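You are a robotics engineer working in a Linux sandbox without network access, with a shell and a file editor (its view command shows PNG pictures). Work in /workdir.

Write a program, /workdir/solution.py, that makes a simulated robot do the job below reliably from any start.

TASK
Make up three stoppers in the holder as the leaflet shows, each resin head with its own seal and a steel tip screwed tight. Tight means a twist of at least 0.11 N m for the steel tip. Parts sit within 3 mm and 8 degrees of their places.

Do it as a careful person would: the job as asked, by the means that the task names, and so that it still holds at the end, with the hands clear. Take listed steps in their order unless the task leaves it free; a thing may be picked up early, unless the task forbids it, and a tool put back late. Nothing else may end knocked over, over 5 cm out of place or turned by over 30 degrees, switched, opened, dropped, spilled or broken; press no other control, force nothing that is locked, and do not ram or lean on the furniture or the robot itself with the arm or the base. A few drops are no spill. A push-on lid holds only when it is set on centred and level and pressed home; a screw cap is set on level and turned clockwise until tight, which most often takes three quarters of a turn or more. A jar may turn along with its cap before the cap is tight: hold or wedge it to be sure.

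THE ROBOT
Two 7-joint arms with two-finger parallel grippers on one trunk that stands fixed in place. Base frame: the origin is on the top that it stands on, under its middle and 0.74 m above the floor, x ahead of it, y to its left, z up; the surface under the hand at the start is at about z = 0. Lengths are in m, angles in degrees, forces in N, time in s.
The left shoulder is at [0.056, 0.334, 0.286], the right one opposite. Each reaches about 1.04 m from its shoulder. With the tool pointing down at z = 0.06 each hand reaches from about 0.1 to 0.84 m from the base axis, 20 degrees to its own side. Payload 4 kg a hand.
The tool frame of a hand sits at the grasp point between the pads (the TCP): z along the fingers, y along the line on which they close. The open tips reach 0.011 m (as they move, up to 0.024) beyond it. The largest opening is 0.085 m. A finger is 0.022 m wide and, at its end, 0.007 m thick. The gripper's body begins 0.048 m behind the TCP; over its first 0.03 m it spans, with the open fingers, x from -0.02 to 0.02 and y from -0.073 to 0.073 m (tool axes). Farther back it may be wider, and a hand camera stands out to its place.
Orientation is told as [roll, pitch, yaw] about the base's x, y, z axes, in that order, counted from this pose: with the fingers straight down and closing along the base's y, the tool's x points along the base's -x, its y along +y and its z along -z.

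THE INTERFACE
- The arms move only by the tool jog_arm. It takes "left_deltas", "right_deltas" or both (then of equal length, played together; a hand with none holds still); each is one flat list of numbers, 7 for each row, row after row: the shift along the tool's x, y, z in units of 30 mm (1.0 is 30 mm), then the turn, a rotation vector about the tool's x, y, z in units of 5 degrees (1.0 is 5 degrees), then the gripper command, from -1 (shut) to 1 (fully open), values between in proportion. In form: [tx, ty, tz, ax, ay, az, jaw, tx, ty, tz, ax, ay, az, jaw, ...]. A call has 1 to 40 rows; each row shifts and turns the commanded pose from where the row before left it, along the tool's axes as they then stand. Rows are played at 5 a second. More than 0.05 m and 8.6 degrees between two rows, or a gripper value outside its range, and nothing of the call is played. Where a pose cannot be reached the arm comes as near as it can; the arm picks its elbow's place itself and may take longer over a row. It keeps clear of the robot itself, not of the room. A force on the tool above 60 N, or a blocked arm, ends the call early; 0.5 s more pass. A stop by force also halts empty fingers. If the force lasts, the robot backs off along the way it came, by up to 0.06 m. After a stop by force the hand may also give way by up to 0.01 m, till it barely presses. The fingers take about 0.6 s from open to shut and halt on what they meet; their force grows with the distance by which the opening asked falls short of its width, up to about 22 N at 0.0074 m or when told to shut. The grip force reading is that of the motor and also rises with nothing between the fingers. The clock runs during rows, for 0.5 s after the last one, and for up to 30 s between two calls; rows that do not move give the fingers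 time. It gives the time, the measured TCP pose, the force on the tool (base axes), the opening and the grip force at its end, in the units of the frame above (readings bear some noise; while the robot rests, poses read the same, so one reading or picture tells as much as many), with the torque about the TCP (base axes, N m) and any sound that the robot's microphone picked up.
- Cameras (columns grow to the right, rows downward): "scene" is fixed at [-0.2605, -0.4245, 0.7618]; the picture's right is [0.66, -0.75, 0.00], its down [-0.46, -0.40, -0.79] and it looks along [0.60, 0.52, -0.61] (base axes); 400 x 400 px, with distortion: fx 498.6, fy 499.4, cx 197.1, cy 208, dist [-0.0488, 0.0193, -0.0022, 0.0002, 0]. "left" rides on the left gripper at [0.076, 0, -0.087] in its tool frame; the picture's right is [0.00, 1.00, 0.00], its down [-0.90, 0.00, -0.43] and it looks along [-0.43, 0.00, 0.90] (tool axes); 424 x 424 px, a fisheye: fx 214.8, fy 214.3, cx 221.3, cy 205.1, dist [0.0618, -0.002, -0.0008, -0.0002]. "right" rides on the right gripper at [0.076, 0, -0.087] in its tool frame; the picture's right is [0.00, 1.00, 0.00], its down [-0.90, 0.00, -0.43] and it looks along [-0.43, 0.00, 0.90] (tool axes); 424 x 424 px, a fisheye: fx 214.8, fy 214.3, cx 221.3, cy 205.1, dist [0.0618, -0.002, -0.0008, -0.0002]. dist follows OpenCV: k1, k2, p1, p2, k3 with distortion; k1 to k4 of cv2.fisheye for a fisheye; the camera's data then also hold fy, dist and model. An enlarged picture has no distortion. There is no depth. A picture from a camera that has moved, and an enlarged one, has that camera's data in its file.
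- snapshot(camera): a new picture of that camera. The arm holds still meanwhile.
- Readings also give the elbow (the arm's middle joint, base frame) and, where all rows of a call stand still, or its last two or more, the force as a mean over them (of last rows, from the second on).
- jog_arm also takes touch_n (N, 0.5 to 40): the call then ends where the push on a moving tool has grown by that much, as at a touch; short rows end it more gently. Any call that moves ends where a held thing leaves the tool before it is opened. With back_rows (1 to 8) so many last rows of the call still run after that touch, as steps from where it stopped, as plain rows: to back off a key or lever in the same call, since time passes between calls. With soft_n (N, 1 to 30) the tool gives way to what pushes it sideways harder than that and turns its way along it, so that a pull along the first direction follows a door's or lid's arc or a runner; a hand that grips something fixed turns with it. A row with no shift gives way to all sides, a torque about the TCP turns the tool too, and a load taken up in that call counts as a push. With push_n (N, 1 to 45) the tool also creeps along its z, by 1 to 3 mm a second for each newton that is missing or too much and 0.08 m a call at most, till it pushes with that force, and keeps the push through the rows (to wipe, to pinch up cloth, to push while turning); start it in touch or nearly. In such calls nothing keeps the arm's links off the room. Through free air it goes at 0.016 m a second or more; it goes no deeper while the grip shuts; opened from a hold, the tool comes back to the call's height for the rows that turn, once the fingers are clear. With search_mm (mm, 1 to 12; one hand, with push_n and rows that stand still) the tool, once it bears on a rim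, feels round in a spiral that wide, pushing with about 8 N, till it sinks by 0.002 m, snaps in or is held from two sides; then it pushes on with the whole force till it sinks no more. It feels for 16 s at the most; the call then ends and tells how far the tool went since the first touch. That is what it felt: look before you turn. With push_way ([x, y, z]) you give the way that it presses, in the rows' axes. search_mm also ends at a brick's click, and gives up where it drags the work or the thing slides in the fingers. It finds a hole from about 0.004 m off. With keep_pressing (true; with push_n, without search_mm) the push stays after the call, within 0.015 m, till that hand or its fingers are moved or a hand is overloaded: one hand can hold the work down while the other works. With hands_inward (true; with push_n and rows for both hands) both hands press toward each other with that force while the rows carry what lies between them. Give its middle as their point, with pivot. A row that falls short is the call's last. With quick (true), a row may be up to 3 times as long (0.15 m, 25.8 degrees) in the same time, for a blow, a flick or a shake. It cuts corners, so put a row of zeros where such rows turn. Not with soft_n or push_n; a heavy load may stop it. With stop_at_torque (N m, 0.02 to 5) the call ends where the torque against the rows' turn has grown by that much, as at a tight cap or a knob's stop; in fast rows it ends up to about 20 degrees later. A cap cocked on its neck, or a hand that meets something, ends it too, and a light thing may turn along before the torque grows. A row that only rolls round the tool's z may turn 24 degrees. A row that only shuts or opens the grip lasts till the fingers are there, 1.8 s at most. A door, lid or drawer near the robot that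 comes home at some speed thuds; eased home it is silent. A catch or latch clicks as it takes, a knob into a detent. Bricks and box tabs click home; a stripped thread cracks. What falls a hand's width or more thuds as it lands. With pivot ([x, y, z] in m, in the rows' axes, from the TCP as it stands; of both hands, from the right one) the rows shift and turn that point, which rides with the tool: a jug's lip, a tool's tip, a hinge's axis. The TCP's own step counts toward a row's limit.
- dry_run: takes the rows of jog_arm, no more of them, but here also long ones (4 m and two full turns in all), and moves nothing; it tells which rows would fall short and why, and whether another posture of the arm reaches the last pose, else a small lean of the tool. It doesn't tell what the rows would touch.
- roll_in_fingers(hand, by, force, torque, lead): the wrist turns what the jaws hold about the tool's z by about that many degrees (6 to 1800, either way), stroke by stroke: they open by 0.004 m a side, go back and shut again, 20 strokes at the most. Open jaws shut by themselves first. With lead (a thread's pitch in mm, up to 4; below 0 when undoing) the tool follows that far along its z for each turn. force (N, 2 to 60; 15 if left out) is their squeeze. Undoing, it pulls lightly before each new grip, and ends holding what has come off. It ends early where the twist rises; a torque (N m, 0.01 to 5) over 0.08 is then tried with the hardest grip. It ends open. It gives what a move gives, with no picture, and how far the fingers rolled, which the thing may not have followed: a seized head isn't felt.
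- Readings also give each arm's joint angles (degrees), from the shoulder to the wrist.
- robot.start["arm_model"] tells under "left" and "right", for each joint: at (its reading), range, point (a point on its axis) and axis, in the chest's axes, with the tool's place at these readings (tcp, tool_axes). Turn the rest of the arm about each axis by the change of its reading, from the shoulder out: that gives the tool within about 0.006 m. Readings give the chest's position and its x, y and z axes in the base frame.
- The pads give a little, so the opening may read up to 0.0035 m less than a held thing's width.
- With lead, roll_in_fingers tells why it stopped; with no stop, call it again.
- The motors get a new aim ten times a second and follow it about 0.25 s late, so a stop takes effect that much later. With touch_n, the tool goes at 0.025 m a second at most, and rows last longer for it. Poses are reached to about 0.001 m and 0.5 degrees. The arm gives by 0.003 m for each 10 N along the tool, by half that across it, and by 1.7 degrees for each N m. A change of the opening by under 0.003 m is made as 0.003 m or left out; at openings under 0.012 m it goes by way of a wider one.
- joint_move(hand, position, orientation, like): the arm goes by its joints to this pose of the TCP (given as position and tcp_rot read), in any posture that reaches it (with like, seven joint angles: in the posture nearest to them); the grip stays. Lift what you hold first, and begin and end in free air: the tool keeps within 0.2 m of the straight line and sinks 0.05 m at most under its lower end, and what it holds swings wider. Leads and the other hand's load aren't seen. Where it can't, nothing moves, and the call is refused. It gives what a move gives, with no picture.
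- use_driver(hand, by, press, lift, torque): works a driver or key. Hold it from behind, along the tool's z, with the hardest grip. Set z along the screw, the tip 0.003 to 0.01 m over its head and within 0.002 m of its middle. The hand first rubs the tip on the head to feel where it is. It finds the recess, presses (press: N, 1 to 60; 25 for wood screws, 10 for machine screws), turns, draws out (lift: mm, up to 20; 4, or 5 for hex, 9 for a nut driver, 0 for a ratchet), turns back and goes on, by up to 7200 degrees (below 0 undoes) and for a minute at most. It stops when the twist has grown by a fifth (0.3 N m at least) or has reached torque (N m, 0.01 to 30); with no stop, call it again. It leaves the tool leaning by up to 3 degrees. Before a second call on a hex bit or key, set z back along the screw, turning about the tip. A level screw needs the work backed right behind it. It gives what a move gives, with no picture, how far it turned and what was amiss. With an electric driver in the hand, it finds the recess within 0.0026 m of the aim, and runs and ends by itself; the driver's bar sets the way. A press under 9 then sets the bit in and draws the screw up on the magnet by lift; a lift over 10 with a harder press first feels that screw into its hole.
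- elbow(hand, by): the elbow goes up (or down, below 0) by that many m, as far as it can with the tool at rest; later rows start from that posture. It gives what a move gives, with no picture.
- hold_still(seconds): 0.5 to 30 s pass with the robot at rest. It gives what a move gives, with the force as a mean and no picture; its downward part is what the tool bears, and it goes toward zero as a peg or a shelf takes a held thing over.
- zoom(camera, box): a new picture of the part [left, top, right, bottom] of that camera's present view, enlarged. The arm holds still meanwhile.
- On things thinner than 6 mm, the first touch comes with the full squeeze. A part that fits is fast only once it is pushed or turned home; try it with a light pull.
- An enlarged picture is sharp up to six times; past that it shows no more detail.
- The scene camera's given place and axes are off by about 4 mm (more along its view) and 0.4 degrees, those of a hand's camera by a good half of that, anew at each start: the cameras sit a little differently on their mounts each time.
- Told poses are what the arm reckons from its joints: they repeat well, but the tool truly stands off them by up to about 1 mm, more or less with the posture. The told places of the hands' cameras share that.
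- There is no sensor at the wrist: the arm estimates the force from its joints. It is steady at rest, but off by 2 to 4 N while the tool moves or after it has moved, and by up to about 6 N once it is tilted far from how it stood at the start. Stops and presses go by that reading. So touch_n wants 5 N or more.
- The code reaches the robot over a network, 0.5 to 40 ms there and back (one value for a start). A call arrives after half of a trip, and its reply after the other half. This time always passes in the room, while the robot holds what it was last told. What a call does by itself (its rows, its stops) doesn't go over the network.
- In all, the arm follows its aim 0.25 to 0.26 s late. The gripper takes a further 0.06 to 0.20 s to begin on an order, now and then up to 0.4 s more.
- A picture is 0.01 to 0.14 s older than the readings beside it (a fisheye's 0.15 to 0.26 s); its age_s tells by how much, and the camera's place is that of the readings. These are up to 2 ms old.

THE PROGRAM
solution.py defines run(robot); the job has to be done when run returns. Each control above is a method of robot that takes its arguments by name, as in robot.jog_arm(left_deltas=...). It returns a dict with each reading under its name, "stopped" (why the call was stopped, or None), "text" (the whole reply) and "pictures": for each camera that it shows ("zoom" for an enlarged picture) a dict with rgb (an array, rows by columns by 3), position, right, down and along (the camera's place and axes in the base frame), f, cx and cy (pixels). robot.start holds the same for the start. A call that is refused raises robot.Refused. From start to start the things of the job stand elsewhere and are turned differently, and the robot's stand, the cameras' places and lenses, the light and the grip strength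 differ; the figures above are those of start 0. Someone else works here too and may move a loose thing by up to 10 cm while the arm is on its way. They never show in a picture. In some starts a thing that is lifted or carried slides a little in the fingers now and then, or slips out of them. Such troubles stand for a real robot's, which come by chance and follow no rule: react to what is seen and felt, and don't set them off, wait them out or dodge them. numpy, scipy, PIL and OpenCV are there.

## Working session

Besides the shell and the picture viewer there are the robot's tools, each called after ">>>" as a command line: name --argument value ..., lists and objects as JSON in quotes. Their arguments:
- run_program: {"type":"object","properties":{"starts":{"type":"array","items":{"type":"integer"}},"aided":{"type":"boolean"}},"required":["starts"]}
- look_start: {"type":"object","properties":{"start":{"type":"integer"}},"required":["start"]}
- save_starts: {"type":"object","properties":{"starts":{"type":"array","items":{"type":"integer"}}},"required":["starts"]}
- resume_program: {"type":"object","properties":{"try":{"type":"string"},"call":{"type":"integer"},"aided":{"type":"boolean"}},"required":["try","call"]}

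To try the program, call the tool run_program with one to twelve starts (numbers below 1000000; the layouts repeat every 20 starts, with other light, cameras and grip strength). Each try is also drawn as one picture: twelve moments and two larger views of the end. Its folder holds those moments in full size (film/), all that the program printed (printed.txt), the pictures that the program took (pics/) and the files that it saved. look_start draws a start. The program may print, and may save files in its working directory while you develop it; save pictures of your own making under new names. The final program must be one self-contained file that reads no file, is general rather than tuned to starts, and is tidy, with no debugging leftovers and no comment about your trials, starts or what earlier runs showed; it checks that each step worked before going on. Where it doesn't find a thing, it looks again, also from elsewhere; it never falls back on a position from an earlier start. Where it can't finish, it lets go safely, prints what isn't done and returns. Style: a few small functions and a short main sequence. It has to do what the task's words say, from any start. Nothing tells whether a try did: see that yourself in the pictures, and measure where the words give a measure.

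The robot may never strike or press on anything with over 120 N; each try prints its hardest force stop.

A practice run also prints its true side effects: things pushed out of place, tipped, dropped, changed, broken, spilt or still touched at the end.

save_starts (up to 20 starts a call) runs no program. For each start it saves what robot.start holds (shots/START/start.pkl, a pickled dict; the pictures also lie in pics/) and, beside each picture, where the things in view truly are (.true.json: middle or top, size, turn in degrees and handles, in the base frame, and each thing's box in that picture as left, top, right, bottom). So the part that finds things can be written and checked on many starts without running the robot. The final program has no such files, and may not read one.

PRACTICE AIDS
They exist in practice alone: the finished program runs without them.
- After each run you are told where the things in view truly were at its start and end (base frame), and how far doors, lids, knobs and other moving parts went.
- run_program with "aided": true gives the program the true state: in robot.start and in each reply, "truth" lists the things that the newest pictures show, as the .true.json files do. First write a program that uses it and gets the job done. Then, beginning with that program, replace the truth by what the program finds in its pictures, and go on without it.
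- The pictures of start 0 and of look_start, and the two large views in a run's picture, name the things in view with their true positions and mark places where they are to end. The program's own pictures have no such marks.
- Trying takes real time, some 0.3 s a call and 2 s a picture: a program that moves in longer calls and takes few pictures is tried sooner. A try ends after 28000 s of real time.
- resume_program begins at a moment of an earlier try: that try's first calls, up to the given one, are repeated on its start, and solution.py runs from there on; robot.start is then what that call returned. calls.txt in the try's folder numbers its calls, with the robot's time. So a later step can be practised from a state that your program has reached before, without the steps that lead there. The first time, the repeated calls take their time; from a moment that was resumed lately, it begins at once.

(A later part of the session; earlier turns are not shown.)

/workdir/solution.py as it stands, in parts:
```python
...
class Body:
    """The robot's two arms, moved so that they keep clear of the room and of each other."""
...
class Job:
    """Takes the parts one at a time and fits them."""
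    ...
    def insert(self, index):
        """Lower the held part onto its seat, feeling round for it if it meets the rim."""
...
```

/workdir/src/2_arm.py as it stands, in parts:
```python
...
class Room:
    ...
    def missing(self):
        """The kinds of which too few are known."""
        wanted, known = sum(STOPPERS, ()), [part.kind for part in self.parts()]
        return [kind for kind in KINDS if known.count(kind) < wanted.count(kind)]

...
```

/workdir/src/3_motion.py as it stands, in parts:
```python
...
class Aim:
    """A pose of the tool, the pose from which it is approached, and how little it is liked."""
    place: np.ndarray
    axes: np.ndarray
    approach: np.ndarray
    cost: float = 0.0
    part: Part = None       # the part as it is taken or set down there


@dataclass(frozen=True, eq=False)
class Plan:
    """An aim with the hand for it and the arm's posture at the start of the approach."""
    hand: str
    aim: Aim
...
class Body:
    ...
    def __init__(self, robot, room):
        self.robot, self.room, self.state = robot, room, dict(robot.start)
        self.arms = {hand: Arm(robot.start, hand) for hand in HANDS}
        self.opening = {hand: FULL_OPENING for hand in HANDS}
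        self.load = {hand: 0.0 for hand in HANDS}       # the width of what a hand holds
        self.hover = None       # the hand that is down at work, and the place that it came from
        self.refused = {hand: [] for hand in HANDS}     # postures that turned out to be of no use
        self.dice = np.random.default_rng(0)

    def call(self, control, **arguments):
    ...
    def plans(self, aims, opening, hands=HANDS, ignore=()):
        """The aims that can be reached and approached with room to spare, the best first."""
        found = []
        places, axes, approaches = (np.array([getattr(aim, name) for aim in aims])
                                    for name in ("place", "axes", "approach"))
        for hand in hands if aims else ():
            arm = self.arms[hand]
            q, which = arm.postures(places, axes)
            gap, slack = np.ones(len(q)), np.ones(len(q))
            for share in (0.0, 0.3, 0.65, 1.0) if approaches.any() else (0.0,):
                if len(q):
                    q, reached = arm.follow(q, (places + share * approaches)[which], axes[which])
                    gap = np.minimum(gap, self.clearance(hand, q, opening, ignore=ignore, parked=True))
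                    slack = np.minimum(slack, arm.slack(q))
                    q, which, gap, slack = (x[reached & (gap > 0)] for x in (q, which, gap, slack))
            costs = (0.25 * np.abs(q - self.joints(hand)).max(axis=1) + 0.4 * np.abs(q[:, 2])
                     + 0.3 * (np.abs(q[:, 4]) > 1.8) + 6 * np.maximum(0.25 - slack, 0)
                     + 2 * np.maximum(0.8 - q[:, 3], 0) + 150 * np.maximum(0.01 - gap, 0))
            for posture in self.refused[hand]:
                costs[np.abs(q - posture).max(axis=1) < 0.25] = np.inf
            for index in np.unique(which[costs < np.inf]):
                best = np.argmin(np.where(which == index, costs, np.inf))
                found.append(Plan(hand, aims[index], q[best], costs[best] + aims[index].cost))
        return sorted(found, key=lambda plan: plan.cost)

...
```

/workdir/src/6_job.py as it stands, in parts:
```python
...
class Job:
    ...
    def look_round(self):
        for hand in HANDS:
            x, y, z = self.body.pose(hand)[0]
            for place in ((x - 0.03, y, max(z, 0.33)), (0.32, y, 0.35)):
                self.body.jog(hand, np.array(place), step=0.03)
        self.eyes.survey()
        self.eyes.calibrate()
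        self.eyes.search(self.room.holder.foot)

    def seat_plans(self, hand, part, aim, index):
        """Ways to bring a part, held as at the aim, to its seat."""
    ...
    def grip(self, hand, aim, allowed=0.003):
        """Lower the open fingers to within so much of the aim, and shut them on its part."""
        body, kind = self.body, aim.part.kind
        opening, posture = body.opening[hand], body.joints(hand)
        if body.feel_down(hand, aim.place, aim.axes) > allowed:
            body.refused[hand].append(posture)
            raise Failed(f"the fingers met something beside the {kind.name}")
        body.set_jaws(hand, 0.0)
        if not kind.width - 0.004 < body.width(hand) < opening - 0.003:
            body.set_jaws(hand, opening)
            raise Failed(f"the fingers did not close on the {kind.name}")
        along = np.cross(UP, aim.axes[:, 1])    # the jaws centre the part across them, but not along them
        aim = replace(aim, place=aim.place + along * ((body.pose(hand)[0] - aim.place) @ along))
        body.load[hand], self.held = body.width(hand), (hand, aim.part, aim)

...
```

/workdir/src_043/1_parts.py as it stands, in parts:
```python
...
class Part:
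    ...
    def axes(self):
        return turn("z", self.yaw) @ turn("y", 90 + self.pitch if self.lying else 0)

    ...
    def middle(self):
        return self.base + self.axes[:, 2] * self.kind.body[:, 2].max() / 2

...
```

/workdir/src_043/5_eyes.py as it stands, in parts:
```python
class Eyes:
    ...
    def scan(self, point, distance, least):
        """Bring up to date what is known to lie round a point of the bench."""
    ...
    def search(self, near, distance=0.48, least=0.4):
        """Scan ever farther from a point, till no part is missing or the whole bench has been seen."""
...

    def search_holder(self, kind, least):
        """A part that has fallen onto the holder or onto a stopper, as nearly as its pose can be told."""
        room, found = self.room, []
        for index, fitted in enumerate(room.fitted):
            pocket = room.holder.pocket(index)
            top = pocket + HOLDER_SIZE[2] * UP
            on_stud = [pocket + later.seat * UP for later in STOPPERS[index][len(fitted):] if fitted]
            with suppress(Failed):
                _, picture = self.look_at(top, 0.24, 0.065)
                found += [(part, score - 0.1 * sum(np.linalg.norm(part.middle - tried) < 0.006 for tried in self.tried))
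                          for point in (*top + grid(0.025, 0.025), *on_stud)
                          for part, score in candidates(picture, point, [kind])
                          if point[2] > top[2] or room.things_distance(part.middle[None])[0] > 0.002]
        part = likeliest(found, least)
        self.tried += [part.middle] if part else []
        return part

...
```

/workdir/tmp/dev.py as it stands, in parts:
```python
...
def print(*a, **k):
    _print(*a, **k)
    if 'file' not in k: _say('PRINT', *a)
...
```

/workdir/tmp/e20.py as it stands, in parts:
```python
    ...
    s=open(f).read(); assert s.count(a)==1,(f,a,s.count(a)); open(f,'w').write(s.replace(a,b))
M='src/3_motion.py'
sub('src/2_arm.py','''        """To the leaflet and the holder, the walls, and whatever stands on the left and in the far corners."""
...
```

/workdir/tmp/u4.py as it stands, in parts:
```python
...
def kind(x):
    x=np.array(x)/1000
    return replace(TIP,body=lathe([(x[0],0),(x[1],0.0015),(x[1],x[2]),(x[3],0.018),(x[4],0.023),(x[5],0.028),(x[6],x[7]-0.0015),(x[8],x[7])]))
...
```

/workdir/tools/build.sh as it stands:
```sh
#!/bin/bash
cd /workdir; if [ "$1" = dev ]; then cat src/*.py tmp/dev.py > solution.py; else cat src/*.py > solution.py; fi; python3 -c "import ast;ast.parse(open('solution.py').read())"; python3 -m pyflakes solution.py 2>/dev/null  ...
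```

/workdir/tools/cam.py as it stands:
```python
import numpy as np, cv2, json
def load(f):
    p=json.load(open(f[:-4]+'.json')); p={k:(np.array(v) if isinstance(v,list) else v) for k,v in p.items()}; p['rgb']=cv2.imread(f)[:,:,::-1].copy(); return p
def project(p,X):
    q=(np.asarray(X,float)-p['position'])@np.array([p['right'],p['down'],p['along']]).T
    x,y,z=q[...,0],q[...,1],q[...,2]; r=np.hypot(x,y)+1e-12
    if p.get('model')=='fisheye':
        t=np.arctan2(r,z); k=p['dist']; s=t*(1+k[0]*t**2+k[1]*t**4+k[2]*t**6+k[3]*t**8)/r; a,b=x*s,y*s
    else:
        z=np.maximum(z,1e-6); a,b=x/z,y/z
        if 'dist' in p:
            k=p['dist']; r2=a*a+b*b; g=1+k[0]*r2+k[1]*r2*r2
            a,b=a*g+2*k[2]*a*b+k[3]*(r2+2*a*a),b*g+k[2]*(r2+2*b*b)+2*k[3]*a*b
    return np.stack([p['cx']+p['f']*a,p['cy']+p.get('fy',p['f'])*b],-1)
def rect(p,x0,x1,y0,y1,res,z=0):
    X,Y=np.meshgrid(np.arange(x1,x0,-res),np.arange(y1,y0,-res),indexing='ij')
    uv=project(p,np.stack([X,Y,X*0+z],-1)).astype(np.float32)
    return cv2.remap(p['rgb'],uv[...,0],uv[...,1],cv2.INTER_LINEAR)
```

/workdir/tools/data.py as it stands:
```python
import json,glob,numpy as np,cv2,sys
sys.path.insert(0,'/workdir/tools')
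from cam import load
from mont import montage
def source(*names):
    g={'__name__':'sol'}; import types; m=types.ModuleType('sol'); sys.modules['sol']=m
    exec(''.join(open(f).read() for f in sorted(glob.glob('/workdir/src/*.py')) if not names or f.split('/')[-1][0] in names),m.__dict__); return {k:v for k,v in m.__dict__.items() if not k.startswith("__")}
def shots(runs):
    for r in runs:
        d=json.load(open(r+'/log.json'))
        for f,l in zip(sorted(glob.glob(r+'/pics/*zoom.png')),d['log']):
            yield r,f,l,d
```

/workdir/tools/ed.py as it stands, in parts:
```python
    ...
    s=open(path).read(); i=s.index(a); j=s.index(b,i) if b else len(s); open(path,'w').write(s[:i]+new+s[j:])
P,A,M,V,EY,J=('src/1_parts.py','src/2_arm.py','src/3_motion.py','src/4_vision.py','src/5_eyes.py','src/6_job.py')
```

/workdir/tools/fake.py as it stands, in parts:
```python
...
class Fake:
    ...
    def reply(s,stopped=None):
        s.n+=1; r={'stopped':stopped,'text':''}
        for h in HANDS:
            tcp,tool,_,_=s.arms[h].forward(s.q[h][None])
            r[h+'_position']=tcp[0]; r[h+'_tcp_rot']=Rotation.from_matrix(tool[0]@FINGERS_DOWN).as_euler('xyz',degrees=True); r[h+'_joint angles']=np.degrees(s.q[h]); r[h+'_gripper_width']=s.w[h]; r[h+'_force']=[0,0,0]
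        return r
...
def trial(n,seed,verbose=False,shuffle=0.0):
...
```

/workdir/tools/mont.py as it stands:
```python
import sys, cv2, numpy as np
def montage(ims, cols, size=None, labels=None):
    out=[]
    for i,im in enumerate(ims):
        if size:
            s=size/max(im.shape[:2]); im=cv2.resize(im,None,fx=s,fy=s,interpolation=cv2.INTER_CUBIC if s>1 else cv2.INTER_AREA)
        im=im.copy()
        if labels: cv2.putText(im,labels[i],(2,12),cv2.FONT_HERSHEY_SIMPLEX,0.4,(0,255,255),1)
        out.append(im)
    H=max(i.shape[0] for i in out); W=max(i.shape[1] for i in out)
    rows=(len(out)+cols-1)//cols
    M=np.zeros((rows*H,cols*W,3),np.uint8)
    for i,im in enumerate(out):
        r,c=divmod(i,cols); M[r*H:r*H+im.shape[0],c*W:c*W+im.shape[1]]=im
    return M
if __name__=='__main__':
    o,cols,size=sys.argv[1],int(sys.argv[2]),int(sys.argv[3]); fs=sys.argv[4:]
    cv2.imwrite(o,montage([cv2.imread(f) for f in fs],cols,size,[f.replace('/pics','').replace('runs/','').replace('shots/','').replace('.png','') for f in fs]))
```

View /workdir/tmp/m.png

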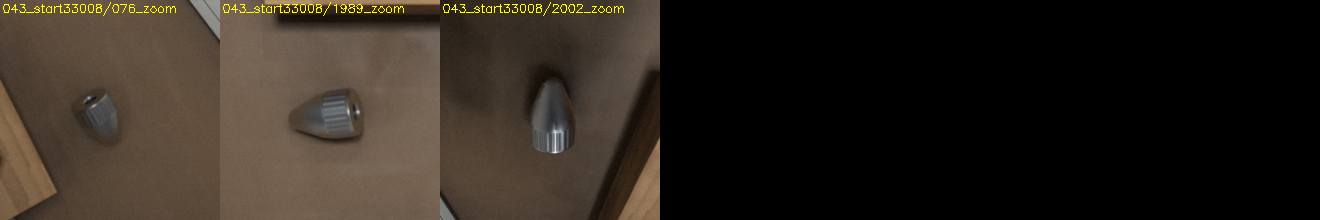

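```bash
cd /workdir && cat > tmp/e21.py <<'E'
def sub(f,a,b):
    s=open(f).read(); assert s.count(a)==1,(f,a,s.count(a)); open(f,'w').write(s.replace(a,b))
M,EY,J='src/3_motion.py','src/5_eyes.py','src/6_job.py'
sub(M,'''    part: Part = None       # the part as it is taken or set down there
''','''    part: Part = None       # the part as it is taken or set down there

    def is_like(self, other):
        """Whether the fingers stand much the same at both, either way round."""
        return (np.linalg.norm(self.place - other.place) < 0.005
                and np.abs(np.diag(self.axes.T @ other.axes)).min() > 0.99)
''')
sub(M,'''        self.dice = np.random.default_rng(0)
''','''        self.blocked = []       # aims at which the fingers met something
        self.dice = np.random.default_rng(0)
''')
sub(M,'''        found = []
        places, axes, approaches''','''        found, aims = [], [aim for aim in aims if not any(map(aim.is_like, self.blocked))]
        places, axes, approaches''')
sub(J,'''            body.refused[hand].append(posture)
''','''            body.refused[hand].append(posture)
            body.blocked.append(aim)
''')
sub(EY,'''    def search_holder(self, kind, least):
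''','''    def recheck(self):
        """While a part is missing, look from nearer at each thing that was taken for no part."""
        room = self.room
        for place in sorted(room.others, key=lambda place: np.linalg.norm(place - room.holder.foot)):
            if room.missing():
                room.others = [other for other in room.others if other is not place]
                with suppress(Failed):
                    self.scan(place, 0.3, 0.4)

    def search_holder(self, kind, least):
''')
sub(J,'''        self.eyes.search(self.room.holder.foot)
''','''        self.eyes.search(self.room.holder.foot)
        self.eyes.recheck()
''')
E
sleep 120; cat tmp/f1.txt tmp/f2.txt | cut -c1-200
```

```text
0 5 ok  takes 13 calls 194 short 0 cpu 19 []
1 5 ok  takes 14 calls 232 short 0 cpu 24 []
2 5 ok  takes 14 calls 212 short 0 cpu 16 []
3 5 ok  takes 12 calls 190 short 0 cpu 19 []
4 5 ok  takes 14 calls 224 short 0 cpu 22 []
5 5 ok  takes 12 calls 198 short 1 cpu 16 []
6 5 ok  takes 14 calls 229 short 0 cpu 22 []
7 5 ok  takes 14 calls 214 short 0 cpu 18 []
8 5 ok  takes 15 calls 227 short 0 cpu 11 []
9 5 ok  takes 14 calls 224 short 0 cpu 19 []
10 5 ok  takes 12 calls 180 short 0 cpu 17 []
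11 5 ok  takes 12 calls 196 short 0 cpu 17 []
12 5 ok  takes 13 calls 202 short 0 cpu 18 []
13 5 ok  takes 13 calls 205 short 0 cpu 18 []
14 5 ok  takes 13 calls 201 short 0 cpu 16 []
15 5 ok  takes 13 calls 235 short 0 cpu 16 []
16 5 ok  takes 15 calls 234 short 0 cpu 19 []
17 5 ok  takes 14 calls 215 short 0 cpu 23 []
18 5 ok  takes 13 calls 203 short 0 cpu 21 []
19 5 ok  takes 14 calls 200 short 1 cpu 20 []
```

```bash
cd /workdir && python3 tmp/e21.py && tools/build.sh && awk 'length>120' solution.py | wc -l
export OMP_NUM_THREADS=1 OPENBLAS_NUM_THREADS=1
(S=0.1 timeout 200 python3 tools/fake.py 7 2 4 8 10 13 16 17 > tmp/f1.txt 2>&1 &)
cat > tmp/unit.py <<'E'
import sys; sys.path.insert(0,'tools')
import fake; from fake import *
# 1. rearmost points on the routes, 2. a stop on the way, 3. fingers that meet something, 4. recheck
worst=[9]
old=Fake.joint_move; n=[0]
def jm(s,hand,position,orientation,like):
    n[0]+=1
    if n[0] in (9,40):
        before=s.q[hand].copy(); s.q[hand]=(s.q[hand]+np.radians(like))/2; s.before=(hand,before); return s.reply('force')
    if getattr(s,'before',None):
        print('backed off to within',np.abs(np.radians(like)-s.before[1]).max(), hand==s.before[0]); s.before=None
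    return old(s,hand,position,orientation,like)
Fake.joint_move=jm
of=Body.feel_down; m=[0]
def fd(b,hand,place,axes,force=7):
    r=of(b,hand,place,axes,force); m[0]+=1
    if m[0] in (1,2,15,16): print('met at',place.round(3),axes[:,1].round(2),axes[:,2].round(2)); return 0.02
    return r
Body.feel_down=fd
of2=Job.grip
job=trial(8,3,True)
room=job.room; room.fitted=[[],[],[]]; room.loose=[]; room.others=[np.array([0.3,-0.166,0.]),np.array([0.2,0.3,0.])]
def scan(p,d,l): print('scan',p,d,l,len(room.others)); room.others.append(p.copy())
job.eyes.scan=scan; job.eyes.recheck(); print(room.others)
E
timeout 200 python3 tmp/unit.py 2>&1 | cut -c1-900; sleep 75; cat tmp/f1.txt | cut -c1-220
```

```text
0
met at [0.263 0.163 0.037] [-0.03  1.    0.  ] [ 0.  0. -1.]
met at [0.263 0.163 0.037] [1.   0.03 0.  ] [ 0.  0. -1.]
backed off to within 0.0 True
backed off to within 0.0 True
met at [ 0.02  -0.087  0.027] [-1.  0.  0.] [ 0.  0. -1.]
met at [ 0.02  -0.087  0.027] [-0.97 -0.26  0.  ] [ 0.  0. -1.]
8 3 ok  takes 19 calls 270 short 0 cpu 18 ['Trying again: the fingers met something beside the square head.', 'Trying again: the fingers met something beside the square head.', 'Trying again: the right arm was stopped on its way: force.', 'squar>U[25, 16]', 'Trying again: the left arm was stopped on its way: force.', 'Trying again: the fingers met something beside the red seal.', 'Trying again: the fingers met something beside the red seal.', 'steel>L[16, 13]', 'steel>L[10, -14]', 'steel>U[22, 16]', 'steel>U[25, -34]', 'steel>U[4, -16]']
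scan [ 0.3   -0.166  0.   ] 0.3 0.4 1
scan [0.2 0.3 0. ] 0.3 0.4 1
[array([ 0.3  , -0.166,  0.   ]), array([0.2, 0.3, 0. ])]
2 7 ok  takes 13 calls 208 short 0 cpu 21 []
4 7 ok  takes 13 calls 224 short 0 cpu 18 []
8 7 BAD takes 12 calls 173 short 0 cpu 30 ["Trying again: the steel tip can't be taken where it lies.", 'STOP the steel tip could not be fitted']
10 7 ok  takes 14 calls 203 short 0 cpu 21 []
```

```bash
cd /workdir && sed -i "s#glob.glob('/workdir/src/\*.py')#glob.glob('/workdir/'+__import__('os').environ.get('SRC','src')+'/*.py')#" tools/data.py && export OMP_NUM_THREADS=1 OPENBLAS_NUM_THREADS=1
cat > tmp/u2.py <<'E'
import sys; sys.path.insert(0,'tools')
from fake import *
job=trial(8,7,False,0.1)
print([(p.kind.name,p.middle.round(3),round(p.yaw)) for p in job.room.loose],job.room.others,job.room.holder.foot)
E
SRC=src_043 timeout 200 python3 tmp/u2.py | cut -c1-600;  cat tmp/f1.txt | cut -c1-220
```

```text
8 7 BAD takes 12 calls 173 short 0 cpu 31 ["Trying again: the steel tip can't be taken where it lies.", 'STOP the steel tip could not be fitted']
[('steel tip', array([0.084, 0.002, 0.009]), 357)] [array([0.08413243, 0.00187943, 0.        ])] [ 0.22  -0.075  0.   ]
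2 7 ok  takes 13 calls 208 short 0 cpu 21 []
4 7 ok  takes 13 calls 224 short 0 cpu 18 []
8 7 BAD takes 12 calls 173 short 0 cpu 30 ["Trying again: the steel tip can't be taken where it lies.", 'STOP the steel tip could not be fitted']
10 7 ok  takes 14 calls 203 short 0 cpu 21 []
13 7 ok  takes 14 calls 237 short 0 cpu 24 []
16 7 ok  takes 14 calls 230 short 0 cpu 19 []
```

```bash
cd /workdir && pkill -f fake.py; tools/build.sh && rm -rf src_048 && cp -r src src_048 && cat src_048/*.py | diff - solution.py && diff <(cat src_043/*.py) solution.py
```

```text
368c368
<         """To the leaflet and the holder, the walls, and whatever stands on the left and in the far corners."""
---
>         """To the leaflet, the holder, the walls, and what stands on the left, in the far corners and behind."""
370,371c370,371
<             return np.minimum(np.maximum(points[..., 2] - LEAFLET_HEIGHT, 0.3 - points[..., 0]),
<                               points[..., 2] - 0.1)
---
>             x, _, z = np.moveaxis(points, -1, 0)
>             return np.minimum.reduce([np.maximum(z - LEAFLET_HEIGHT, 0.3 - x), z - 0.1, 0.23 + x])
373a374
>         behind = np.maximum.reduce([0.55 + x, 0.04 + y, z - 0.42])
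375c376
<                                   left, corners, 0.4 - x, 0.74 + y])
---
>                                   left, corners, behind, 0.4 - x, 0.7 + x, 0.74 + y, 1.15 - y])
409a411,415
>     def is_like(self, other):
>         """Whether the fingers stand much the same at both, either way round."""
>         return (np.linalg.norm(self.place - other.place) < 0.005
>                 and np.abs(np.diag(self.axes.T @ other.axes)).min() > 0.99)
> 
430a437
>         self.blocked = []       # aims at which the fingers met something
482c489
<         found = []
---
>         found, aims = [], [aim for aim in aims if not any(map(aim.is_like, self.blocked))]
523a531,537
>     def swing(self, hand, q):
>         """Go straight to a posture; tells why the arm was stopped, if it was."""
>         tcp, tool, _, _ = self.arms[hand].forward(q[None])
>         angles = Rotation.from_matrix(tool[0] @ FINGERS_DOWN).as_euler("xyz", degrees=True)
>         return self.call("joint_move", hand=hand, position=tcp[0].tolist(),
>                          orientation=angles.tolist(), like=np.degrees(q).tolist())["stopped"]
> 
524a539
>         """Go to a posture by a clear way; an arm that is stopped backs off the way that it came."""
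527,532c542,545
<             tcp, tool, _, _ = self.arms[hand].forward(q[None])
<             angles = Rotation.from_matrix(tool[0] @ FINGERS_DOWN).as_euler("xyz", degrees=True)
<             reply = self.call("joint_move", hand=hand, position=tcp[0].tolist(),
<                               orientation=angles.tolist(), like=np.degrees(q).tolist())
<             if reply["stopped"]:
<                 raise Failed(f"the {hand} arm was stopped on its way: {reply['stopped']}")
---
>             before, stopped = self.joints(hand), self.swing(hand, q)
>             if stopped:
>                 self.swing(hand, before)
>                 raise Failed(f"the {hand} arm was stopped on its way: {stopped}")
947a961,969
>     def recheck(self):
>         """While a part is missing, look from nearer at each thing that was taken for no part."""
>         room = self.room
>         for place in sorted(room.others, key=lambda place: np.linalg.norm(place - room.holder.foot)):
>             if room.missing():
>                 room.others = [other for other in room.others if other is not place]
>                 with suppress(Failed):
>                     self.scan(place, 0.3, 0.4)
> 
1079a1102
>         self.eyes.recheck()
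1155a1179
>             body.blocked.append(aim)
```

>>> run_program --starts '[35002,33008,50005,51007,52010,53012,54013,55014,56015,57018,58004,59017]'

```text
start 35002: the program ran to its end; ended at 901 s after 343 calls; force stops 0; side effects: none; picture: runs/048_start35002/film.png
truly, at the start (base frame, m): square resin head middle [0.072, -0.088, 0.028], turned 134.0 degrees; ribbed seal middle [0.345, -0.332, 0.011], turned -35.0 degrees; six-sided resin head middle [0.12, 0.04, 0.028], turned 116.0 degrees; ribbed seal middle [0.335, -0.221, 0.011], turned 122.0 degrees; eight-sided resin head middle [0.144, -0.1, 0.028], turned -120.0 degrees; ribbed seal middle [0.14, -0.232, 0.011], turned 65.0 degrees; steel tip middle [0.268, -0.458, 0.009], turned -32.0 degrees; steel tip middle [0.299, 0.115, 0.009], turned -145.0 degrees; steel tip middle [0.163, -0.291, 0.009], turned -165.0 degrees; leaflet middle [0.515, -0.238, 0.133], turned -90.0 degrees; lid middle [0.565, -0.705, 0.173], turned -115.0 degrees; spray can middle [0.565, -0.705, 0.089], turned -115.0 degrees; gloss paint tin middle [0.535, -0.825, 0.059], turned -80.0 degrees; pouring funnel middle [0.34, 0.21, 0.027], turned 90.0 degrees
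truly, at the end (base frame, m): square resin head middle [0.22, -0.153, 0.043], turned 178.0 degrees; ribbed seal middle [0.22, -0.153, 0.052], turned -8.0 degrees; six-sided resin head middle [0.22, -0.225, 0.043], turned 147.0 degrees; ribbed seal middle [0.22, -0.225, 0.052], turned 104.0 degrees; eight-sided resin head middle [0.22, -0.297, 0.043], turned -139.0 degrees; ribbed seal middle [0.22, -0.297, 0.052], turned 73.0 degrees; steel tip middle [0.22, -0.225, 0.078], turned -133.0 degrees; steel tip middle [0.22, -0.297, 0.078], turned 117.0 degrees; steel tip middle [0.22, -0.153, 0.078], turned 43.0 degrees; mould box base middle [0.22, 0.545, 0.049], turned -90.0 degrees; faceted stopper pattern middle [0.165, 0.325, 0.023], turned -90.0 degrees
All three stoppers are made up.

start 33008: the program ran to its end; ended at 1429 s after 625 calls; force stops 0; side effects: none; picture: runs/048_start33008/film.png
truly, at the start (base frame, m): square resin head middle [0.263, 0.163, 0.028], turned 2.0 degrees; ribbed seal middle [0.099, -0.173, 0.011], turned -79.0 degrees; six-sided resin head middle [0.073, 0.087, 0.028], turned -119.0 degrees; ribbed seal middle [0.085, -0.121, 0.011], turned 112.0 degrees; eight-sided resin head middle [0.147, 0.109, 0.028], turned 138.0 degrees; ribbed seal middle [0.02, -0.087, 0.011], turned 131.0 degrees; steel tip middle [0.076, -0.059, 0.009], turned 3.0 degrees; steel tip middle [0.165, -0.041, 0.009], turned 84.0 degrees; steel tip middle [0.298, -0.166, 0.009], turned -133.0 degrees; leaflet middle [0.466, -0.136, 0.133], turned -77.0 degrees; pouring funnel middle [0.34, 0.36, 0.027], turned 90.0 degrees; funnel block middle [0.34, 0.36, 0.01], turned -90.0 degrees; thumb nut middle [0.235, 0.32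, 0.008], turned 90.0 degrees; ball stopper pattern middle [0.245, 0.395, 0.022], turned -90.0 degrees; locating dome middle [0.375, 0.44, 0.009], turned 90.0 degrees; locating dome middle [0.32, 0.44, 0.009], turned 90.0 degrees
truly, at the end (base frame, m): square resin head middle [0.22, -0.003, 0.043], turned 1.0 degrees; ribbed seal middle [0.22, -0.003, 0.052], turned -33.0 degrees; six-sided resin head middle [0.22, -0.075, 0.043], turned -153.0 degrees; ribbed seal middle [0.22, -0.075, 0.052], turned 137.0 degrees; eight-sided resin head middle [0.22, -0.147, 0.043], turned 177.0 degrees; ribbed seal middle [0.22, -0.147, 0.052], turned 171.0 degrees; steel tip middle [0.22, -0.147, 0.078], turned 86.0 degrees; steel tip middle [0.22, -0.075, 0.078], turned 103.0 degrees; steel tip middle [0.22, -0.003, 0.078], turned 11.0 degrees; faceted stopper pattern middle [0.165, 0.475, 0.023], turned -90.0 degrees; pointed stopper pattern middle [0.165, 0.395, 0.025], turned -90.0 degrees; mould box base middle [0.22, 0.695, 0.049], turned -90.0 degrees; drum stopper pattern middle [0.245, 0.475, 0.02], turned -90.0 degrees; thumb nut middle [0.165, 0.32, 0.008], turned 90.0 degrees; ball stopper pattern middle [0.245, 0.395, 0.022], turned -90.0 degrees
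Trying again: the eight-sided head is no longer where it was.
Trying again: the fingers met something beside the steel tip.
Trying again: the part slipped in the fingers.
Trying again: the part slipped in the fingers.
Trying again: the part slipped in the fingers.
Trying again: the part slipped in the fingers.
Trying again: the part slipped in the fingers.
All three stoppers are made up.

start 50005: the program ran to its end; ended at 888 s after 306 calls; force stops 0; side effects: none; picture: runs/048_start50005/film.png
truly, at the start (base frame, m): square resin head middle [0.427, 0.142, 0.028], turned 74.0 degrees; ribbed seal middle [0.389, -0.194, 0.011], turned -51.0 degrees; six-sided resin head middle [0.26, 0.17, 0.028], turned 120.0 degrees; ribbed seal middle [0.235, 0.015, 0.011], turned 157.0 degrees; eight-sided resin head middle [0.304, 0.243, 0.028], turned -154.0 degrees; ribbed seal middle [0.403, -0.077, 0.011], turned 66.0 degrees; steel tip middle [0.367, -0.129, 0.009], turned -116.0 degrees; steel tip middle [0.234, -0.049, 0.009], turned 141.0 degrees; steel tip middle [0.242, -0.196, 0.009], turned 72.0 degrees; pouring funnel middle [0.44, 0.46, 0.027], turned 90.0 degrees; funnel block middle [0.44, 0.46, 0.01], turned -90.0 degrees; thumb nut middle [0.335, 0.42, 0.008], turned 90.0 degrees; leaflet middle [0.602, 0.015, 0.133], turned -92.0 degrees; ball stopper pattern middle [0.345, 0.495, 0.022], turned -90.0 degrees; thumb nut middle [0.265, 0.42, 0.008], turned 90.0 degrees; locating dome middle [0.475, 0.54, 0.009], turned 90.0 degrees
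truly, at the end (base frame, m): square resin head middle [0.32, 0.097, 0.043], turned 88.0 degrees; ribbed seal middle [0.32, 0.098, 0.052], turned -7.0 degrees; six-sided resin head middle [0.32, 0.025, 0.043], turned 87.0 degrees; ribbed seal middle [0.32, 0.025, 0.052], turned 147.0 degrees; eight-sided resin head middle [0.32, -0.047, 0.043], turned 131.0 degrees; ribbed seal middle [0.32, -0.047, 0.052], turned 60.0 degrees; steel tip middle [0.32, 0.025, 0.078], turned 19.0 degrees; steel tip middle [0.32, 0.097, 0.078], turned 60.0 degrees; steel tip middle [0.32, -0.047, 0.078], turned 156.0 degrees; faceted stopper pattern middle [0.265, 0.575, 0.023], turned -90.0 degrees; pointed stopper pattern middle [0.265, 0.495, 0.025], turned -90.0 degrees
Trying again: the part slipped in the fingers.
All three stoppers are made up.

start 51007: the program ran to its end; ended at 936 s after 343 calls; force stops 0; side effects: none; picture: runs/048_start51007/film.png
truly, at the start (base frame, m): square resin head middle [0.364, 0.093, 0.028], turned 76.0 degrees; ribbed seal middle [0.176, 0.003, 0.011], turned 29.0 degrees; six-sided resin head middle [0.19, 0.197, 0.028], turned 59.0 degrees; ribbed seal middle [0.348, -0.08, 0.011], turned -3.0 degrees; eight-sided resin head middle [0.332, 0.213, 0.028], turned 127.0 degrees; ribbed seal middle [0.283, -0.205, 0.011], turned 27.0 degrees; steel tip middle [0.12, -0.061, 0.009], turned 13.0 degrees; steel tip middle [0.23, 0.253, 0.009], turned 136.0 degrees; steel tip middle [0.208, -0.182, 0.009], turned -7.0 degrees; leaflet middle [0.556, -0.026, 0.133], turned -86.0 degrees; pouring funnel middle [0.39, 0.41, 0.027], turned 90.0 degrees; thumb nut middle [0.285, 0.37, 0.008], turned 90.0 degrees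; funnel block middle [0.39, 0.41, 0.01], turned -90.0 degrees; ball stopper pattern middle [0.295, 0.445, 0.022], turned -90.0 degrees; thumb nut middle [0.215, 0.37, 0.008], turned 90.0 degrees; locating dome middle [0.37, 0.49, 0.009], turned 90.0 degrees
truly, at the end (base frame, m): square resin head middle [0.27, 0.047, 0.043], turned 88.0 degrees; ribbed seal middle [0.27, 0.047, 0.052], turned 13.0 degrees; six-sided resin head middle [0.27, -0.025, 0.043], turned 27.0 degrees; ribbed seal middle [0.27, -0.025, 0.052], turned 10.0 degrees; eight-sided resin head middle [0.27, -0.097, 0.043], turned 86.0 degrees; ribbed seal middle [0.27, -0.097, 0.052], turned 32.0 degrees; steel tip middle [0.27, 0.047, 0.078], turned -154.0 degrees; steel tip middle [0.27, -0.097, 0.078], turned -174.0 degrees; steel tip middle [0.27, -0.025, 0.078], turned 82.0 degrees; faceted stopper pattern middle [0.215, 0.525, 0.023], turned -90.0 degrees; pointed stopper pattern middle [0.215, 0.445, 0.025], turned -90.0 degrees; thumb nut middle [0.215, 0.37, 0.008], turned 90.0 degrees; drum stopper pattern middle [0.295, 0.525, 0.02], turned -90.0 degrees
All three stoppers are made up.

start 52010: the program ran to its end; ended at 925 s after 351 calls; force stops 0; side effects: none; picture: runs/048_start52010/film.png
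truly, at the start (base frame, m): square resin head middle [0.375, -0.002, 0.028], turned -53.0 degrees; ribbed seal middle [0.26, -0.446, 0.011], turned -84.0 degrees; six-sided resin head middle [0.224, -0.046, 0.028], turned 156.0 degrees; ribbed seal middle [0.319, -0.352, 0.011], turned 18.0 degrees; eight-sided resin head middle [0.46, 0.041, 0.028], turned -100.0 degrees; ribbed seal middle [0.208, -0.209, 0.011], turned -152.0 degrees; steel tip middle [0.394, -0.059, 0.009], turned -44.0 degrees; steel tip middle [0.2, -0.164, 0.009], turned -70.0 degrees; steel tip middle [0.114, -0.195, 0.009], turned 117.0 degrees; leaflet middle [0.587, -0.273, 0.133], turned -82.0 degrees; pouring funnel middle [0.44, 0.26, 0.027], turned 90.0 degrees; funnel block middle [0.44, 0.26, 0.01], turned -90.0 degrees; thumb nut middle [0.335, 0.22, 0.008], turned 90.0 degrees; locating dome middle [0.475, 0.34, 0.009], turned 90.0 degrees; ball stopper pattern middle [0.345, 0.295, 0.022], turned -90.0 degrees; locating dome middle [0.42, 0.34, 0.009], turned 90.0 degrees
truly, at the end (base frame, m): square resin head middle [0.32, -0.103, 0.043], turned -92.0 degrees; ribbed seal middle [0.32, -0.103, 0.052], turned -86.0 degrees; six-sided resin head middle [0.32, -0.175, 0.043], turned 147.0 degrees; ribbed seal middle [0.321, -0.175, 0.052], turned 47.0 degrees; eight-sided resin head middle [0.32, -0.247, 0.043], turned -94.0 degrees; ribbed seal middle [0.32, -0.247, 0.052], turned -127.0 degrees; steel tip middle [0.32, -0.247, 0.078], turned 164.0 degrees; steel tip middle [0.32, -0.103, 0.078], turned 13.0 degrees; steel tip middle [0.32, -0.175, 0.078], turned 56.0 degrees
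Trying again: the part slipped in the fingers.
All three stoppers are made up.

start 53012: the program ran to its end; ended at 1012 s after 379 calls; force stops 0; side effects: none; picture: runs/048_start53012/film.png
truly, at the start (base frame, m): square resin head middle [0.425, -0.091, 0.028], turned -164.0 degrees; ribbed seal middle [0.248, -0.381, 0.011], turned 117.0 degrees; six-sided resin head middle [0.333, 0.128, 0.028], turned 83.0 degrees; ribbed seal middle [0.378, -0.446, 0.011], turned -7.0 degrees; eight-sided resin head middle [0.142, -0.133, 0.028], turned -173.0 degrees; ribbed seal middle [0.248, -0.219, 0.011], turned -129.0 degrees; steel tip middle [0.44, -0.035, 0.009], turned 138.0 degrees; steel tip middle [0.293, -0.312, 0.009], turned 69.0 degrees; steel tip middle [0.217, -0.266, 0.009], turned 161.0 degrees; leaflet middle [0.616, -0.195, 0.133], turned -90.0 degrees; pouring funnel middle [0.44, 0.31, 0.027], turned 90.0 degrees; thumb nut middle [0.335, 0.27, 0.008], turned 90.0 degrees; funnel block middle [0.44, 0.31, 0.01], turned -90.0 degrees; thumb nut middle [0.265, 0.27, 0.008], turned 90.0 degrees; ball stopper pattern middle [0.345, 0.345, 0.022], turned -90.0 degrees; locating dome middle [0.475, 0.39, 0.009], turned 90.0 degrees
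truly, at the end (base frame, m): square resin head middle [0.32, -0.053, 0.043], turned -178.0 degrees; ribbed seal middle [0.32, -0.053, 0.052], turned 102.0 degrees; six-sided resin head middle [0.32, -0.125, 0.043], turned 89.0 degrees; ribbed seal middle [0.32, -0.125, 0.052], turned 49.0 degrees; eight-sided resin head middle [0.32, -0.197, 0.043], turned -139.0 degrees; ribbed seal middle [0.32, -0.197, 0.052], turned -139.0 degrees; steel tip middle [0.32, -0.053, 0.078], turned -86.0 degrees; steel tip middle [0.32, -0.197, 0.078], turned 102.0 degrees; steel tip middle [0.32, -0.125, 0.078], turned 153.0 degrees; faceted stopper pattern middle [0.265, 0.425, 0.023], turned -90.0 degrees
Trying again: the part slipped in the fingers.
Trying again: the part slipped in the fingers.
All three stoppers are made up.

start 54013: the program ran to its end; ended at 1272 s after 504 calls; force stops 0; side effects: none; picture: runs/048_start54013/film.png
truly, at the start (base frame, m): square resin head middle [0.247, -0.301, 0.028], turned -152.0 degrees; ribbed seal middle [0.208, -0.137, 0.011], turned 48.0 degrees; six-sided resin head middle [0.449, -0.089, 0.028], turned -76.0 degrees; ribbed seal middle [0.27, -0.381, 0.011], turned -76.0 degrees; eight-sided resin head middle [0.22, -0.229, 0.028], turned 147.0 degrees; ribbed seal middle [0.477, -0.285, 0.011], turned -1.0 degrees; steel tip middle [0.333, -0.503, 0.009], turned -147.0 degrees; steel tip middle [0.411, -0.46, 0.009], turned 30.0 degrees; steel tip middle [0.203, -0.412, 0.009], turned -123.0 degrees; leaflet middle [0.615, -0.263, 0.133], turned -89.0 degrees; lid middle [0.665, -0.705, 0.173], turned -115.0 degrees; pouring funnel middle [0.44, 0.21, 0.027], turned 90.0 degrees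; funnel block middle [0.44, 0.21, 0.01], turned -90.0 degrees; spray can middle [0.665, -0.705, 0.089], turned -115.0 degrees; thumb nut middle [0.335, 0.17, 0.008], turned 90.0 degrees; gloss paint tin middle [0.635, -0.825, 0.059], turned -80.0 degrees
truly, at the end (base frame, m): square resin head middle [0.32, -0.153, 0.043], turned -91.0 degrees; ribbed seal middle [0.32, -0.154, 0.052], turned 58.0 degrees; six-sided resin head middle [0.32, -0.225, 0.043], turned -93.0 degrees; ribbed seal middle [0.32, -0.225, 0.052], turned -48.0 degrees; eight-sided resin head middle [0.32, -0.297, 0.043], turned 176.0 degrees; ribbed seal middle [0.32, -0.297, 0.052], turned -68.0 degrees; steel tip middle [0.32, -0.297, 0.078], turned 35.0 degrees; steel tip middle [0.32, -0.225, 0.078], turned 91.0 degrees; steel tip middle [0.32, -0.153, 0.078], turned 114.0 degrees
Trying again: the part slipped in the fingers.
Trying again: the part slipped in the fingers.
Trying again: the part slipped in the fingers.
All three stoppers are made up.

start 55014: the program ran to its end; ended at 832 s after 344 calls; force stops 0; side effects: none; picture: runs/048_start55014/film.png
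truly, at the start (base frame, m): square resin head middle [0.408, -0.066, 0.028], turned -96.0 degrees; ribbed seal middle [0.313, -0.144, 0.011], turned 12.0 degrees; six-sided resin head middle [0.423, 0.04, 0.028], turned -49.0 degrees; ribbed seal middle [0.198, -0.044, 0.011], turned -9.0 degrees; eight-sided resin head middle [0.355, 0.219, 0.028], turned 78.0 degrees; ribbed seal middle [0.292, -0.256, 0.011], turned 125.0 degrees; steel tip middle [0.238, 0.309, 0.009], turned 14.0 degrees; steel tip middle [0.293, 0.326, 0.009], turned -61.0 degrees; steel tip middle [0.131, -0.237, 0.009], turned -92.0 degrees; pouring funnel middle [0.44, 0.46, 0.027], turned 90.0 degrees; funnel block middle [0.44, 0.46, 0.01], turned -90.0 degrees; thumb nut middle [0.335, 0.42, 0.008], turned 90.0 degrees; ball stopper pattern middle [0.345, 0.495, 0.022], turned -90.0 degrees; thumb nut middle [0.265, 0.42, 0.008], turned 90.0 degrees; locating dome middle [0.475, 0.54, 0.009], turned 90.0 degrees; locating dome middle [0.42, 0.54, 0.009], turned 90.0 degrees
truly, at the end (base frame, m): square resin head middle [0.32, 0.097, 0.043], turned -92.0 degrees; ribbed seal middle [0.32, 0.097, 0.052], turned 53.0 degrees; six-sided resin head middle [0.32, 0.025, 0.043], turned -33.0 degrees; ribbed seal middle [0.32, 0.025, 0.052], turned -42.0 degrees; eight-sided resin head middle [0.32, -0.047, 0.043], turned 86.0 degrees; ribbed seal middle [0.32, -0.047, 0.052], turned 155.0 degrees; steel tip middle [0.32, 0.097, 0.078], turned -89.0 degrees; steel tip middle [0.32, 0.025, 0.078], turned -19.0 degrees; steel tip middle [0.32, -0.047, 0.078], turned 161.0 degrees; faceted stopper pattern middle [0.265, 0.575, 0.023], turned -90.0 degrees; pointed stopper pattern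 middle [0.265, 0.495, 0.025], turned -90.0 degrees
Trying again: no posture reaches the place.
Trying again: no posture reaches the place.
Trying again: no posture reaches the place.
Trying again: no posture reaches the place.
All three stoppers are made up.

start 56015: the program ran to its end; ended at 843 s after 295 calls; force stops 0; side effects: none; picture: runs/048_start56015/film.png
truly, at the start (base frame, m): square resin head middle [0.156, 0.088, 0.028], turned 95.0 degrees; ribbed seal middle [0.127, 0.006, 0.011], turned -93.0 degrees; six-sided resin head middle [0.213, 0.167, 0.028], turned -5.0 degrees; ribbed seal middle [0.131, -0.076, 0.011], turned 70.0 degrees; eight-sided resin head middle [0.382, 0.106, 0.028], turned 102.0 degrees; ribbed seal middle [0.089, -0.171, 0.011], turned 78.0 degrees; steel tip middle [0.258, -0.263, 0.009], turned 54.0 degrees; steel tip middle [0.223, 0.085, 0.009], turned 174.0 degrees; steel tip middle [0.474, 0.072, 0.009], turned 64.0 degrees; leaflet middle [0.507, -0.195, 0.133], turned -87.0 degrees; pouring funnel middle [0.39, 0.36, 0.027], turned 90.0 degrees; funnel block middle [0.39, 0.36, 0.01], turned -90.0 degrees; thumb nut middle [0.285, 0.32, 0.008], turned 90.0 degrees; ball stopper pattern middle [0.295, 0.395, 0.022], turned -90.0 degrees; thumb nut middle [0.215, 0.32, 0.008], turned 90.0 degrees; locating dome middle [0.425, 0.44, 0.009], turned 90.0 degrees
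truly, at the end (base frame, m): square resin head middle [0.27, -0.003, 0.043], turned 90.0 degrees; ribbed seal middle [0.27, -0.003, 0.052], turned -125.0 degrees; six-sided resin head middle [0.27, -0.075, 0.043], turned -32.0 degrees; ribbed seal middle [0.269, -0.075, 0.052], turned 23.0 degrees; eight-sided resin head middle [0.27, -0.147, 0.043], turned 41.0 degrees; ribbed seal middle [0.27, -0.147, 0.052], turned 104.0 degrees; steel tip middle [0.27, -0.075, 0.078], turned -37.0 degrees; steel tip middle [0.27, -0.003, 0.078], turned -68.0 degrees; steel tip middle [0.27, -0.147, 0.078], turned 132.0 degrees; faceted stopper pattern middle [0.215, 0.475, 0.023], turned -90.0 degrees; pointed stopper pattern middle [0.215, 0.395, 0.025], turned -90.0 degrees; mould box base middle [0.27, 0.695, 0.049], turned -90.0 degrees
Trying again: the part slipped in the fingers.
All three stoppers are made up.

start 57018: the program ran to its end; ended at 963 s after 355 calls; force stops 0; side effects: none; picture: runs/048_start57018/film.png
truly, at the start (base frame, m): square resin head middle [0.085, 0.017, 0.028], turned 87.0 degrees; ribbed seal middle [0.332, -0.434, 0.011], turned -165.0 degrees; six-sided resin head middle [0.125, -0.196, 0.028], turned 12.0 degrees; ribbed seal middle [0.382, -0.368, 0.011], turned 113.0 degrees; eight-sided resin head middle [0.424, 0.095, 0.028], turned -167.0 degrees; ribbed seal middle [0.255, -0.376, 0.011], turned -79.0 degrees; steel tip middle [0.363, -0.105, 0.009], turned 145.0 degrees; steel tip middle [0.045, -0.178, 0.009], turned -132.0 degrees; steel tip middle [0.281, -0.457, 0.009], turned 101.0 degrees; leaflet middle [0.563, -0.16, 0.133], turned -90.0 degrees; lid middle [0.615, -0.655,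 0.173], turned -115.0 degrees; spray can middle [0.615, -0.655, 0.089], turned -115.0 degrees; gloss paint tin middle [0.585, -0.775, 0.059], turned -80.0 degrees
truly, at the end (base frame, m): square resin head middle [0.27, -0.103, 0.043], turned 88.0 degrees; ribbed seal middle [0.27, -0.103, 0.052], turned -168.0 degrees; six-sided resin head middle [0.27, -0.175, 0.043], turned 27.0 degrees; ribbed seal middle [0.27, -0.175, 0.052], turned 107.0 degrees; eight-sided resin head middle [0.27, -0.247, 0.043], turned 176.0 degrees; ribbed seal middle [0.27, -0.247, 0.052], turned -53.0 degrees; steel tip middle [0.27, -0.103, 0.078], turned -118.0 degrees; steel tip middle [0.27, -0.175, 0.078], turned 84.0 degrees; steel tip middle [0.27, -0.247, 0.078], turned 66.0 degrees; faceted stopper pattern middle [0.215, 0.375, 0.023], turned -90.0 degrees; mould box base middle [0.27, 0.595, 0.049], turned -90.0 degrees
Trying again: the square head is no longer where it was.
Trying again: the steel tip is no longer where it was.
All three stoppers are made up.

start 58004: the program ran to its end; ended at 1531 s after 713 calls; force stops 0; side effects: none; picture: runs/048_start58004/film.png
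truly, at the start (base frame, m): square resin head middle [0.131, -0.059, 0.028], turned 70.0 degrees; ribbed seal middle [0.137, -0.349, 0.011], turned 59.0 degrees; six-sided resin head middle [0.308, 0.041, 0.028], turned -50.0 degrees; ribbed seal middle [0.342, -0.133, 0.011], turned 18.0 degrees; eight-sided resin head middle [0.132, 0.018, 0.028], turned -107.0 degrees; ribbed seal middle [0.143, -0.251, 0.011], turned -36.0 degrees; steel tip middle [0.311, -0.333, 0.009], turned -179.0 degrees; steel tip middle [0.069, -0.091, 0.009], turned 69.0 degrees; steel tip middle [0.339, -0.056, 0.009], turned -15.0 degrees; lid middle [0.565, -0.655, 0.173], turned -115.0 degrees; leaflet middle [0.52, -0.13, 0.133], turned -91.0 degrees; spray can middle [0.565, -0.655, 0.089], turned -115.0 degrees; pouring funnel middle [0.34, 0.26, 0.027], turned 90.0 degrees; funnel block middle [0.34, 0.26, 0.01], turned -90.0 degrees; thumb nut middle [0.235, 0.22, 0.008], turned 90.0 degrees; thumb nut middle [0.165, 0.22, 0.008], turned 90.0 degrees
truly, at the end (base frame, m): square resin head middle [0.22, -0.103, 0.043], turned 88.0 degrees; ribbed seal middle [0.22, -0.103, 0.052], turned 27.0 degrees; six-sided resin head middle [0.22, -0.175, 0.043], turned -153.0 degrees; ribbed seal middle [0.22, -0.175, 0.052], turned -1.0 degrees; eight-sided resin head middle [0.22, -0.247, 0.043], turned -94.0 degrees; ribbed seal middle [0.22, -0.247, 0.052], turned -25.0 degrees; steel tip middle [0.22, -0.247, 0.078], turned 20.0 degrees; steel tip middle [0.22, -0.175, 0.078], turned -80.0 degrees; steel tip middle [0.22, -0.103, 0.078], turned 30.0 degrees; mould box base middle [0.22, 0.595, 0.049], turned -90.0 degrees; faceted stopper pattern middle [0.165, 0.375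, 0.023], turned -90.0 degrees; pointed stopper pattern middle [0.165, 0.295, 0.025], turned -90.0 degrees; drum stopper pattern middle [0.245, 0.375, 0.02], turned -90.0 degrees
Trying again: the six-sided head did not go down onto its seat.
Trying again: the part slipped in the fingers.
Trying again: the part slipped in the fingers.
Trying again: the part slipped in the fingers.
All three stoppers are made up.

start 59017: the program ran to its end; ended at 1283 s after 506 calls; force stops 0; side effects: none; picture: runs/048_start59017/film.png
truly, at the start (base frame, m): square resin head middle [0.083, -0.107, 0.028], turned -3.0 degrees; ribbed seal middle [0.393, -0.381, 0.011], turned -2.0 degrees; six-sided resin head middle [0.258, 0.016, 0.028], turned 157.0 degrees; ribbed seal middle [0.138, -0.362, 0.011], turned -25.0 degrees; eight-sided resin head middle [0.361, -0.038, 0.028], turned 26.0 degrees; ribbed seal middle [0.34, -0.285, 0.011], turned 131.0 degrees; steel tip middle [0.342, -0.39, 0.009], turned 98.0 degrees; steel tip middle [0.394, -0.436, 0.009], turned 27.0 degrees; steel tip middle [0.414, -0.281, 0.009], turned 108.0 degrees; leaflet middle [0.564, -0.275, 0.133], turned -90.0 degrees; lid middle [0.615, -0.755, 0.173], turned -115.0 degrees; pouring funnel middle [0.39, 0.16, 0.027], turned 90.0 degrees; funnel block middle [0.39, 0.16, 0.01], turned -90.0 degrees; thumb nut middle [0.285, 0.12, 0.008], turned 90.0 degrees; spray can middle [0.615, -0.755, 0.089], turned -115.0 degrees; ball stopper pattern middle [0.295, 0.195, 0.022], turned -90.0 degrees
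truly, at the end (base frame, m): square resin head middle [0.27, -0.203, 0.043], turned -2.0 degrees; ribbed seal middle [0.27, -0.203, 0.052], turned -21.0 degrees; six-sided resin head middle [0.27, -0.275, 0.043], turned 147.0 degrees; ribbed seal middle [0.27, -0.275, 0.052], turned 162.0 degrees; eight-sided resin head middle [0.27, -0.347, 0.043], turned 41.0 degrees; ribbed seal middle [0.27, -0.347, 0.052], turned 141.0 degrees; steel tip middle [0.27, -0.347, 0.078], turned 167.0 degrees; steel tip middle [0.27, -0.275, 0.078], turned 40.0 degrees; steel tip middle [0.27, -0.203, 0.078], turned 94.0 degrees; mould box base middle [0.27, 0.495, 0.049], turned -90.0 degrees
Trying again: the eight-sided head is no longer where it was.
Trying again: the part slipped in the fingers.
Trying again: the part slipped in the fingers.
Trying again: the part slipped in the fingers.
Trying again: the part slipped in the fingers.
All three stoppers are made up.
```

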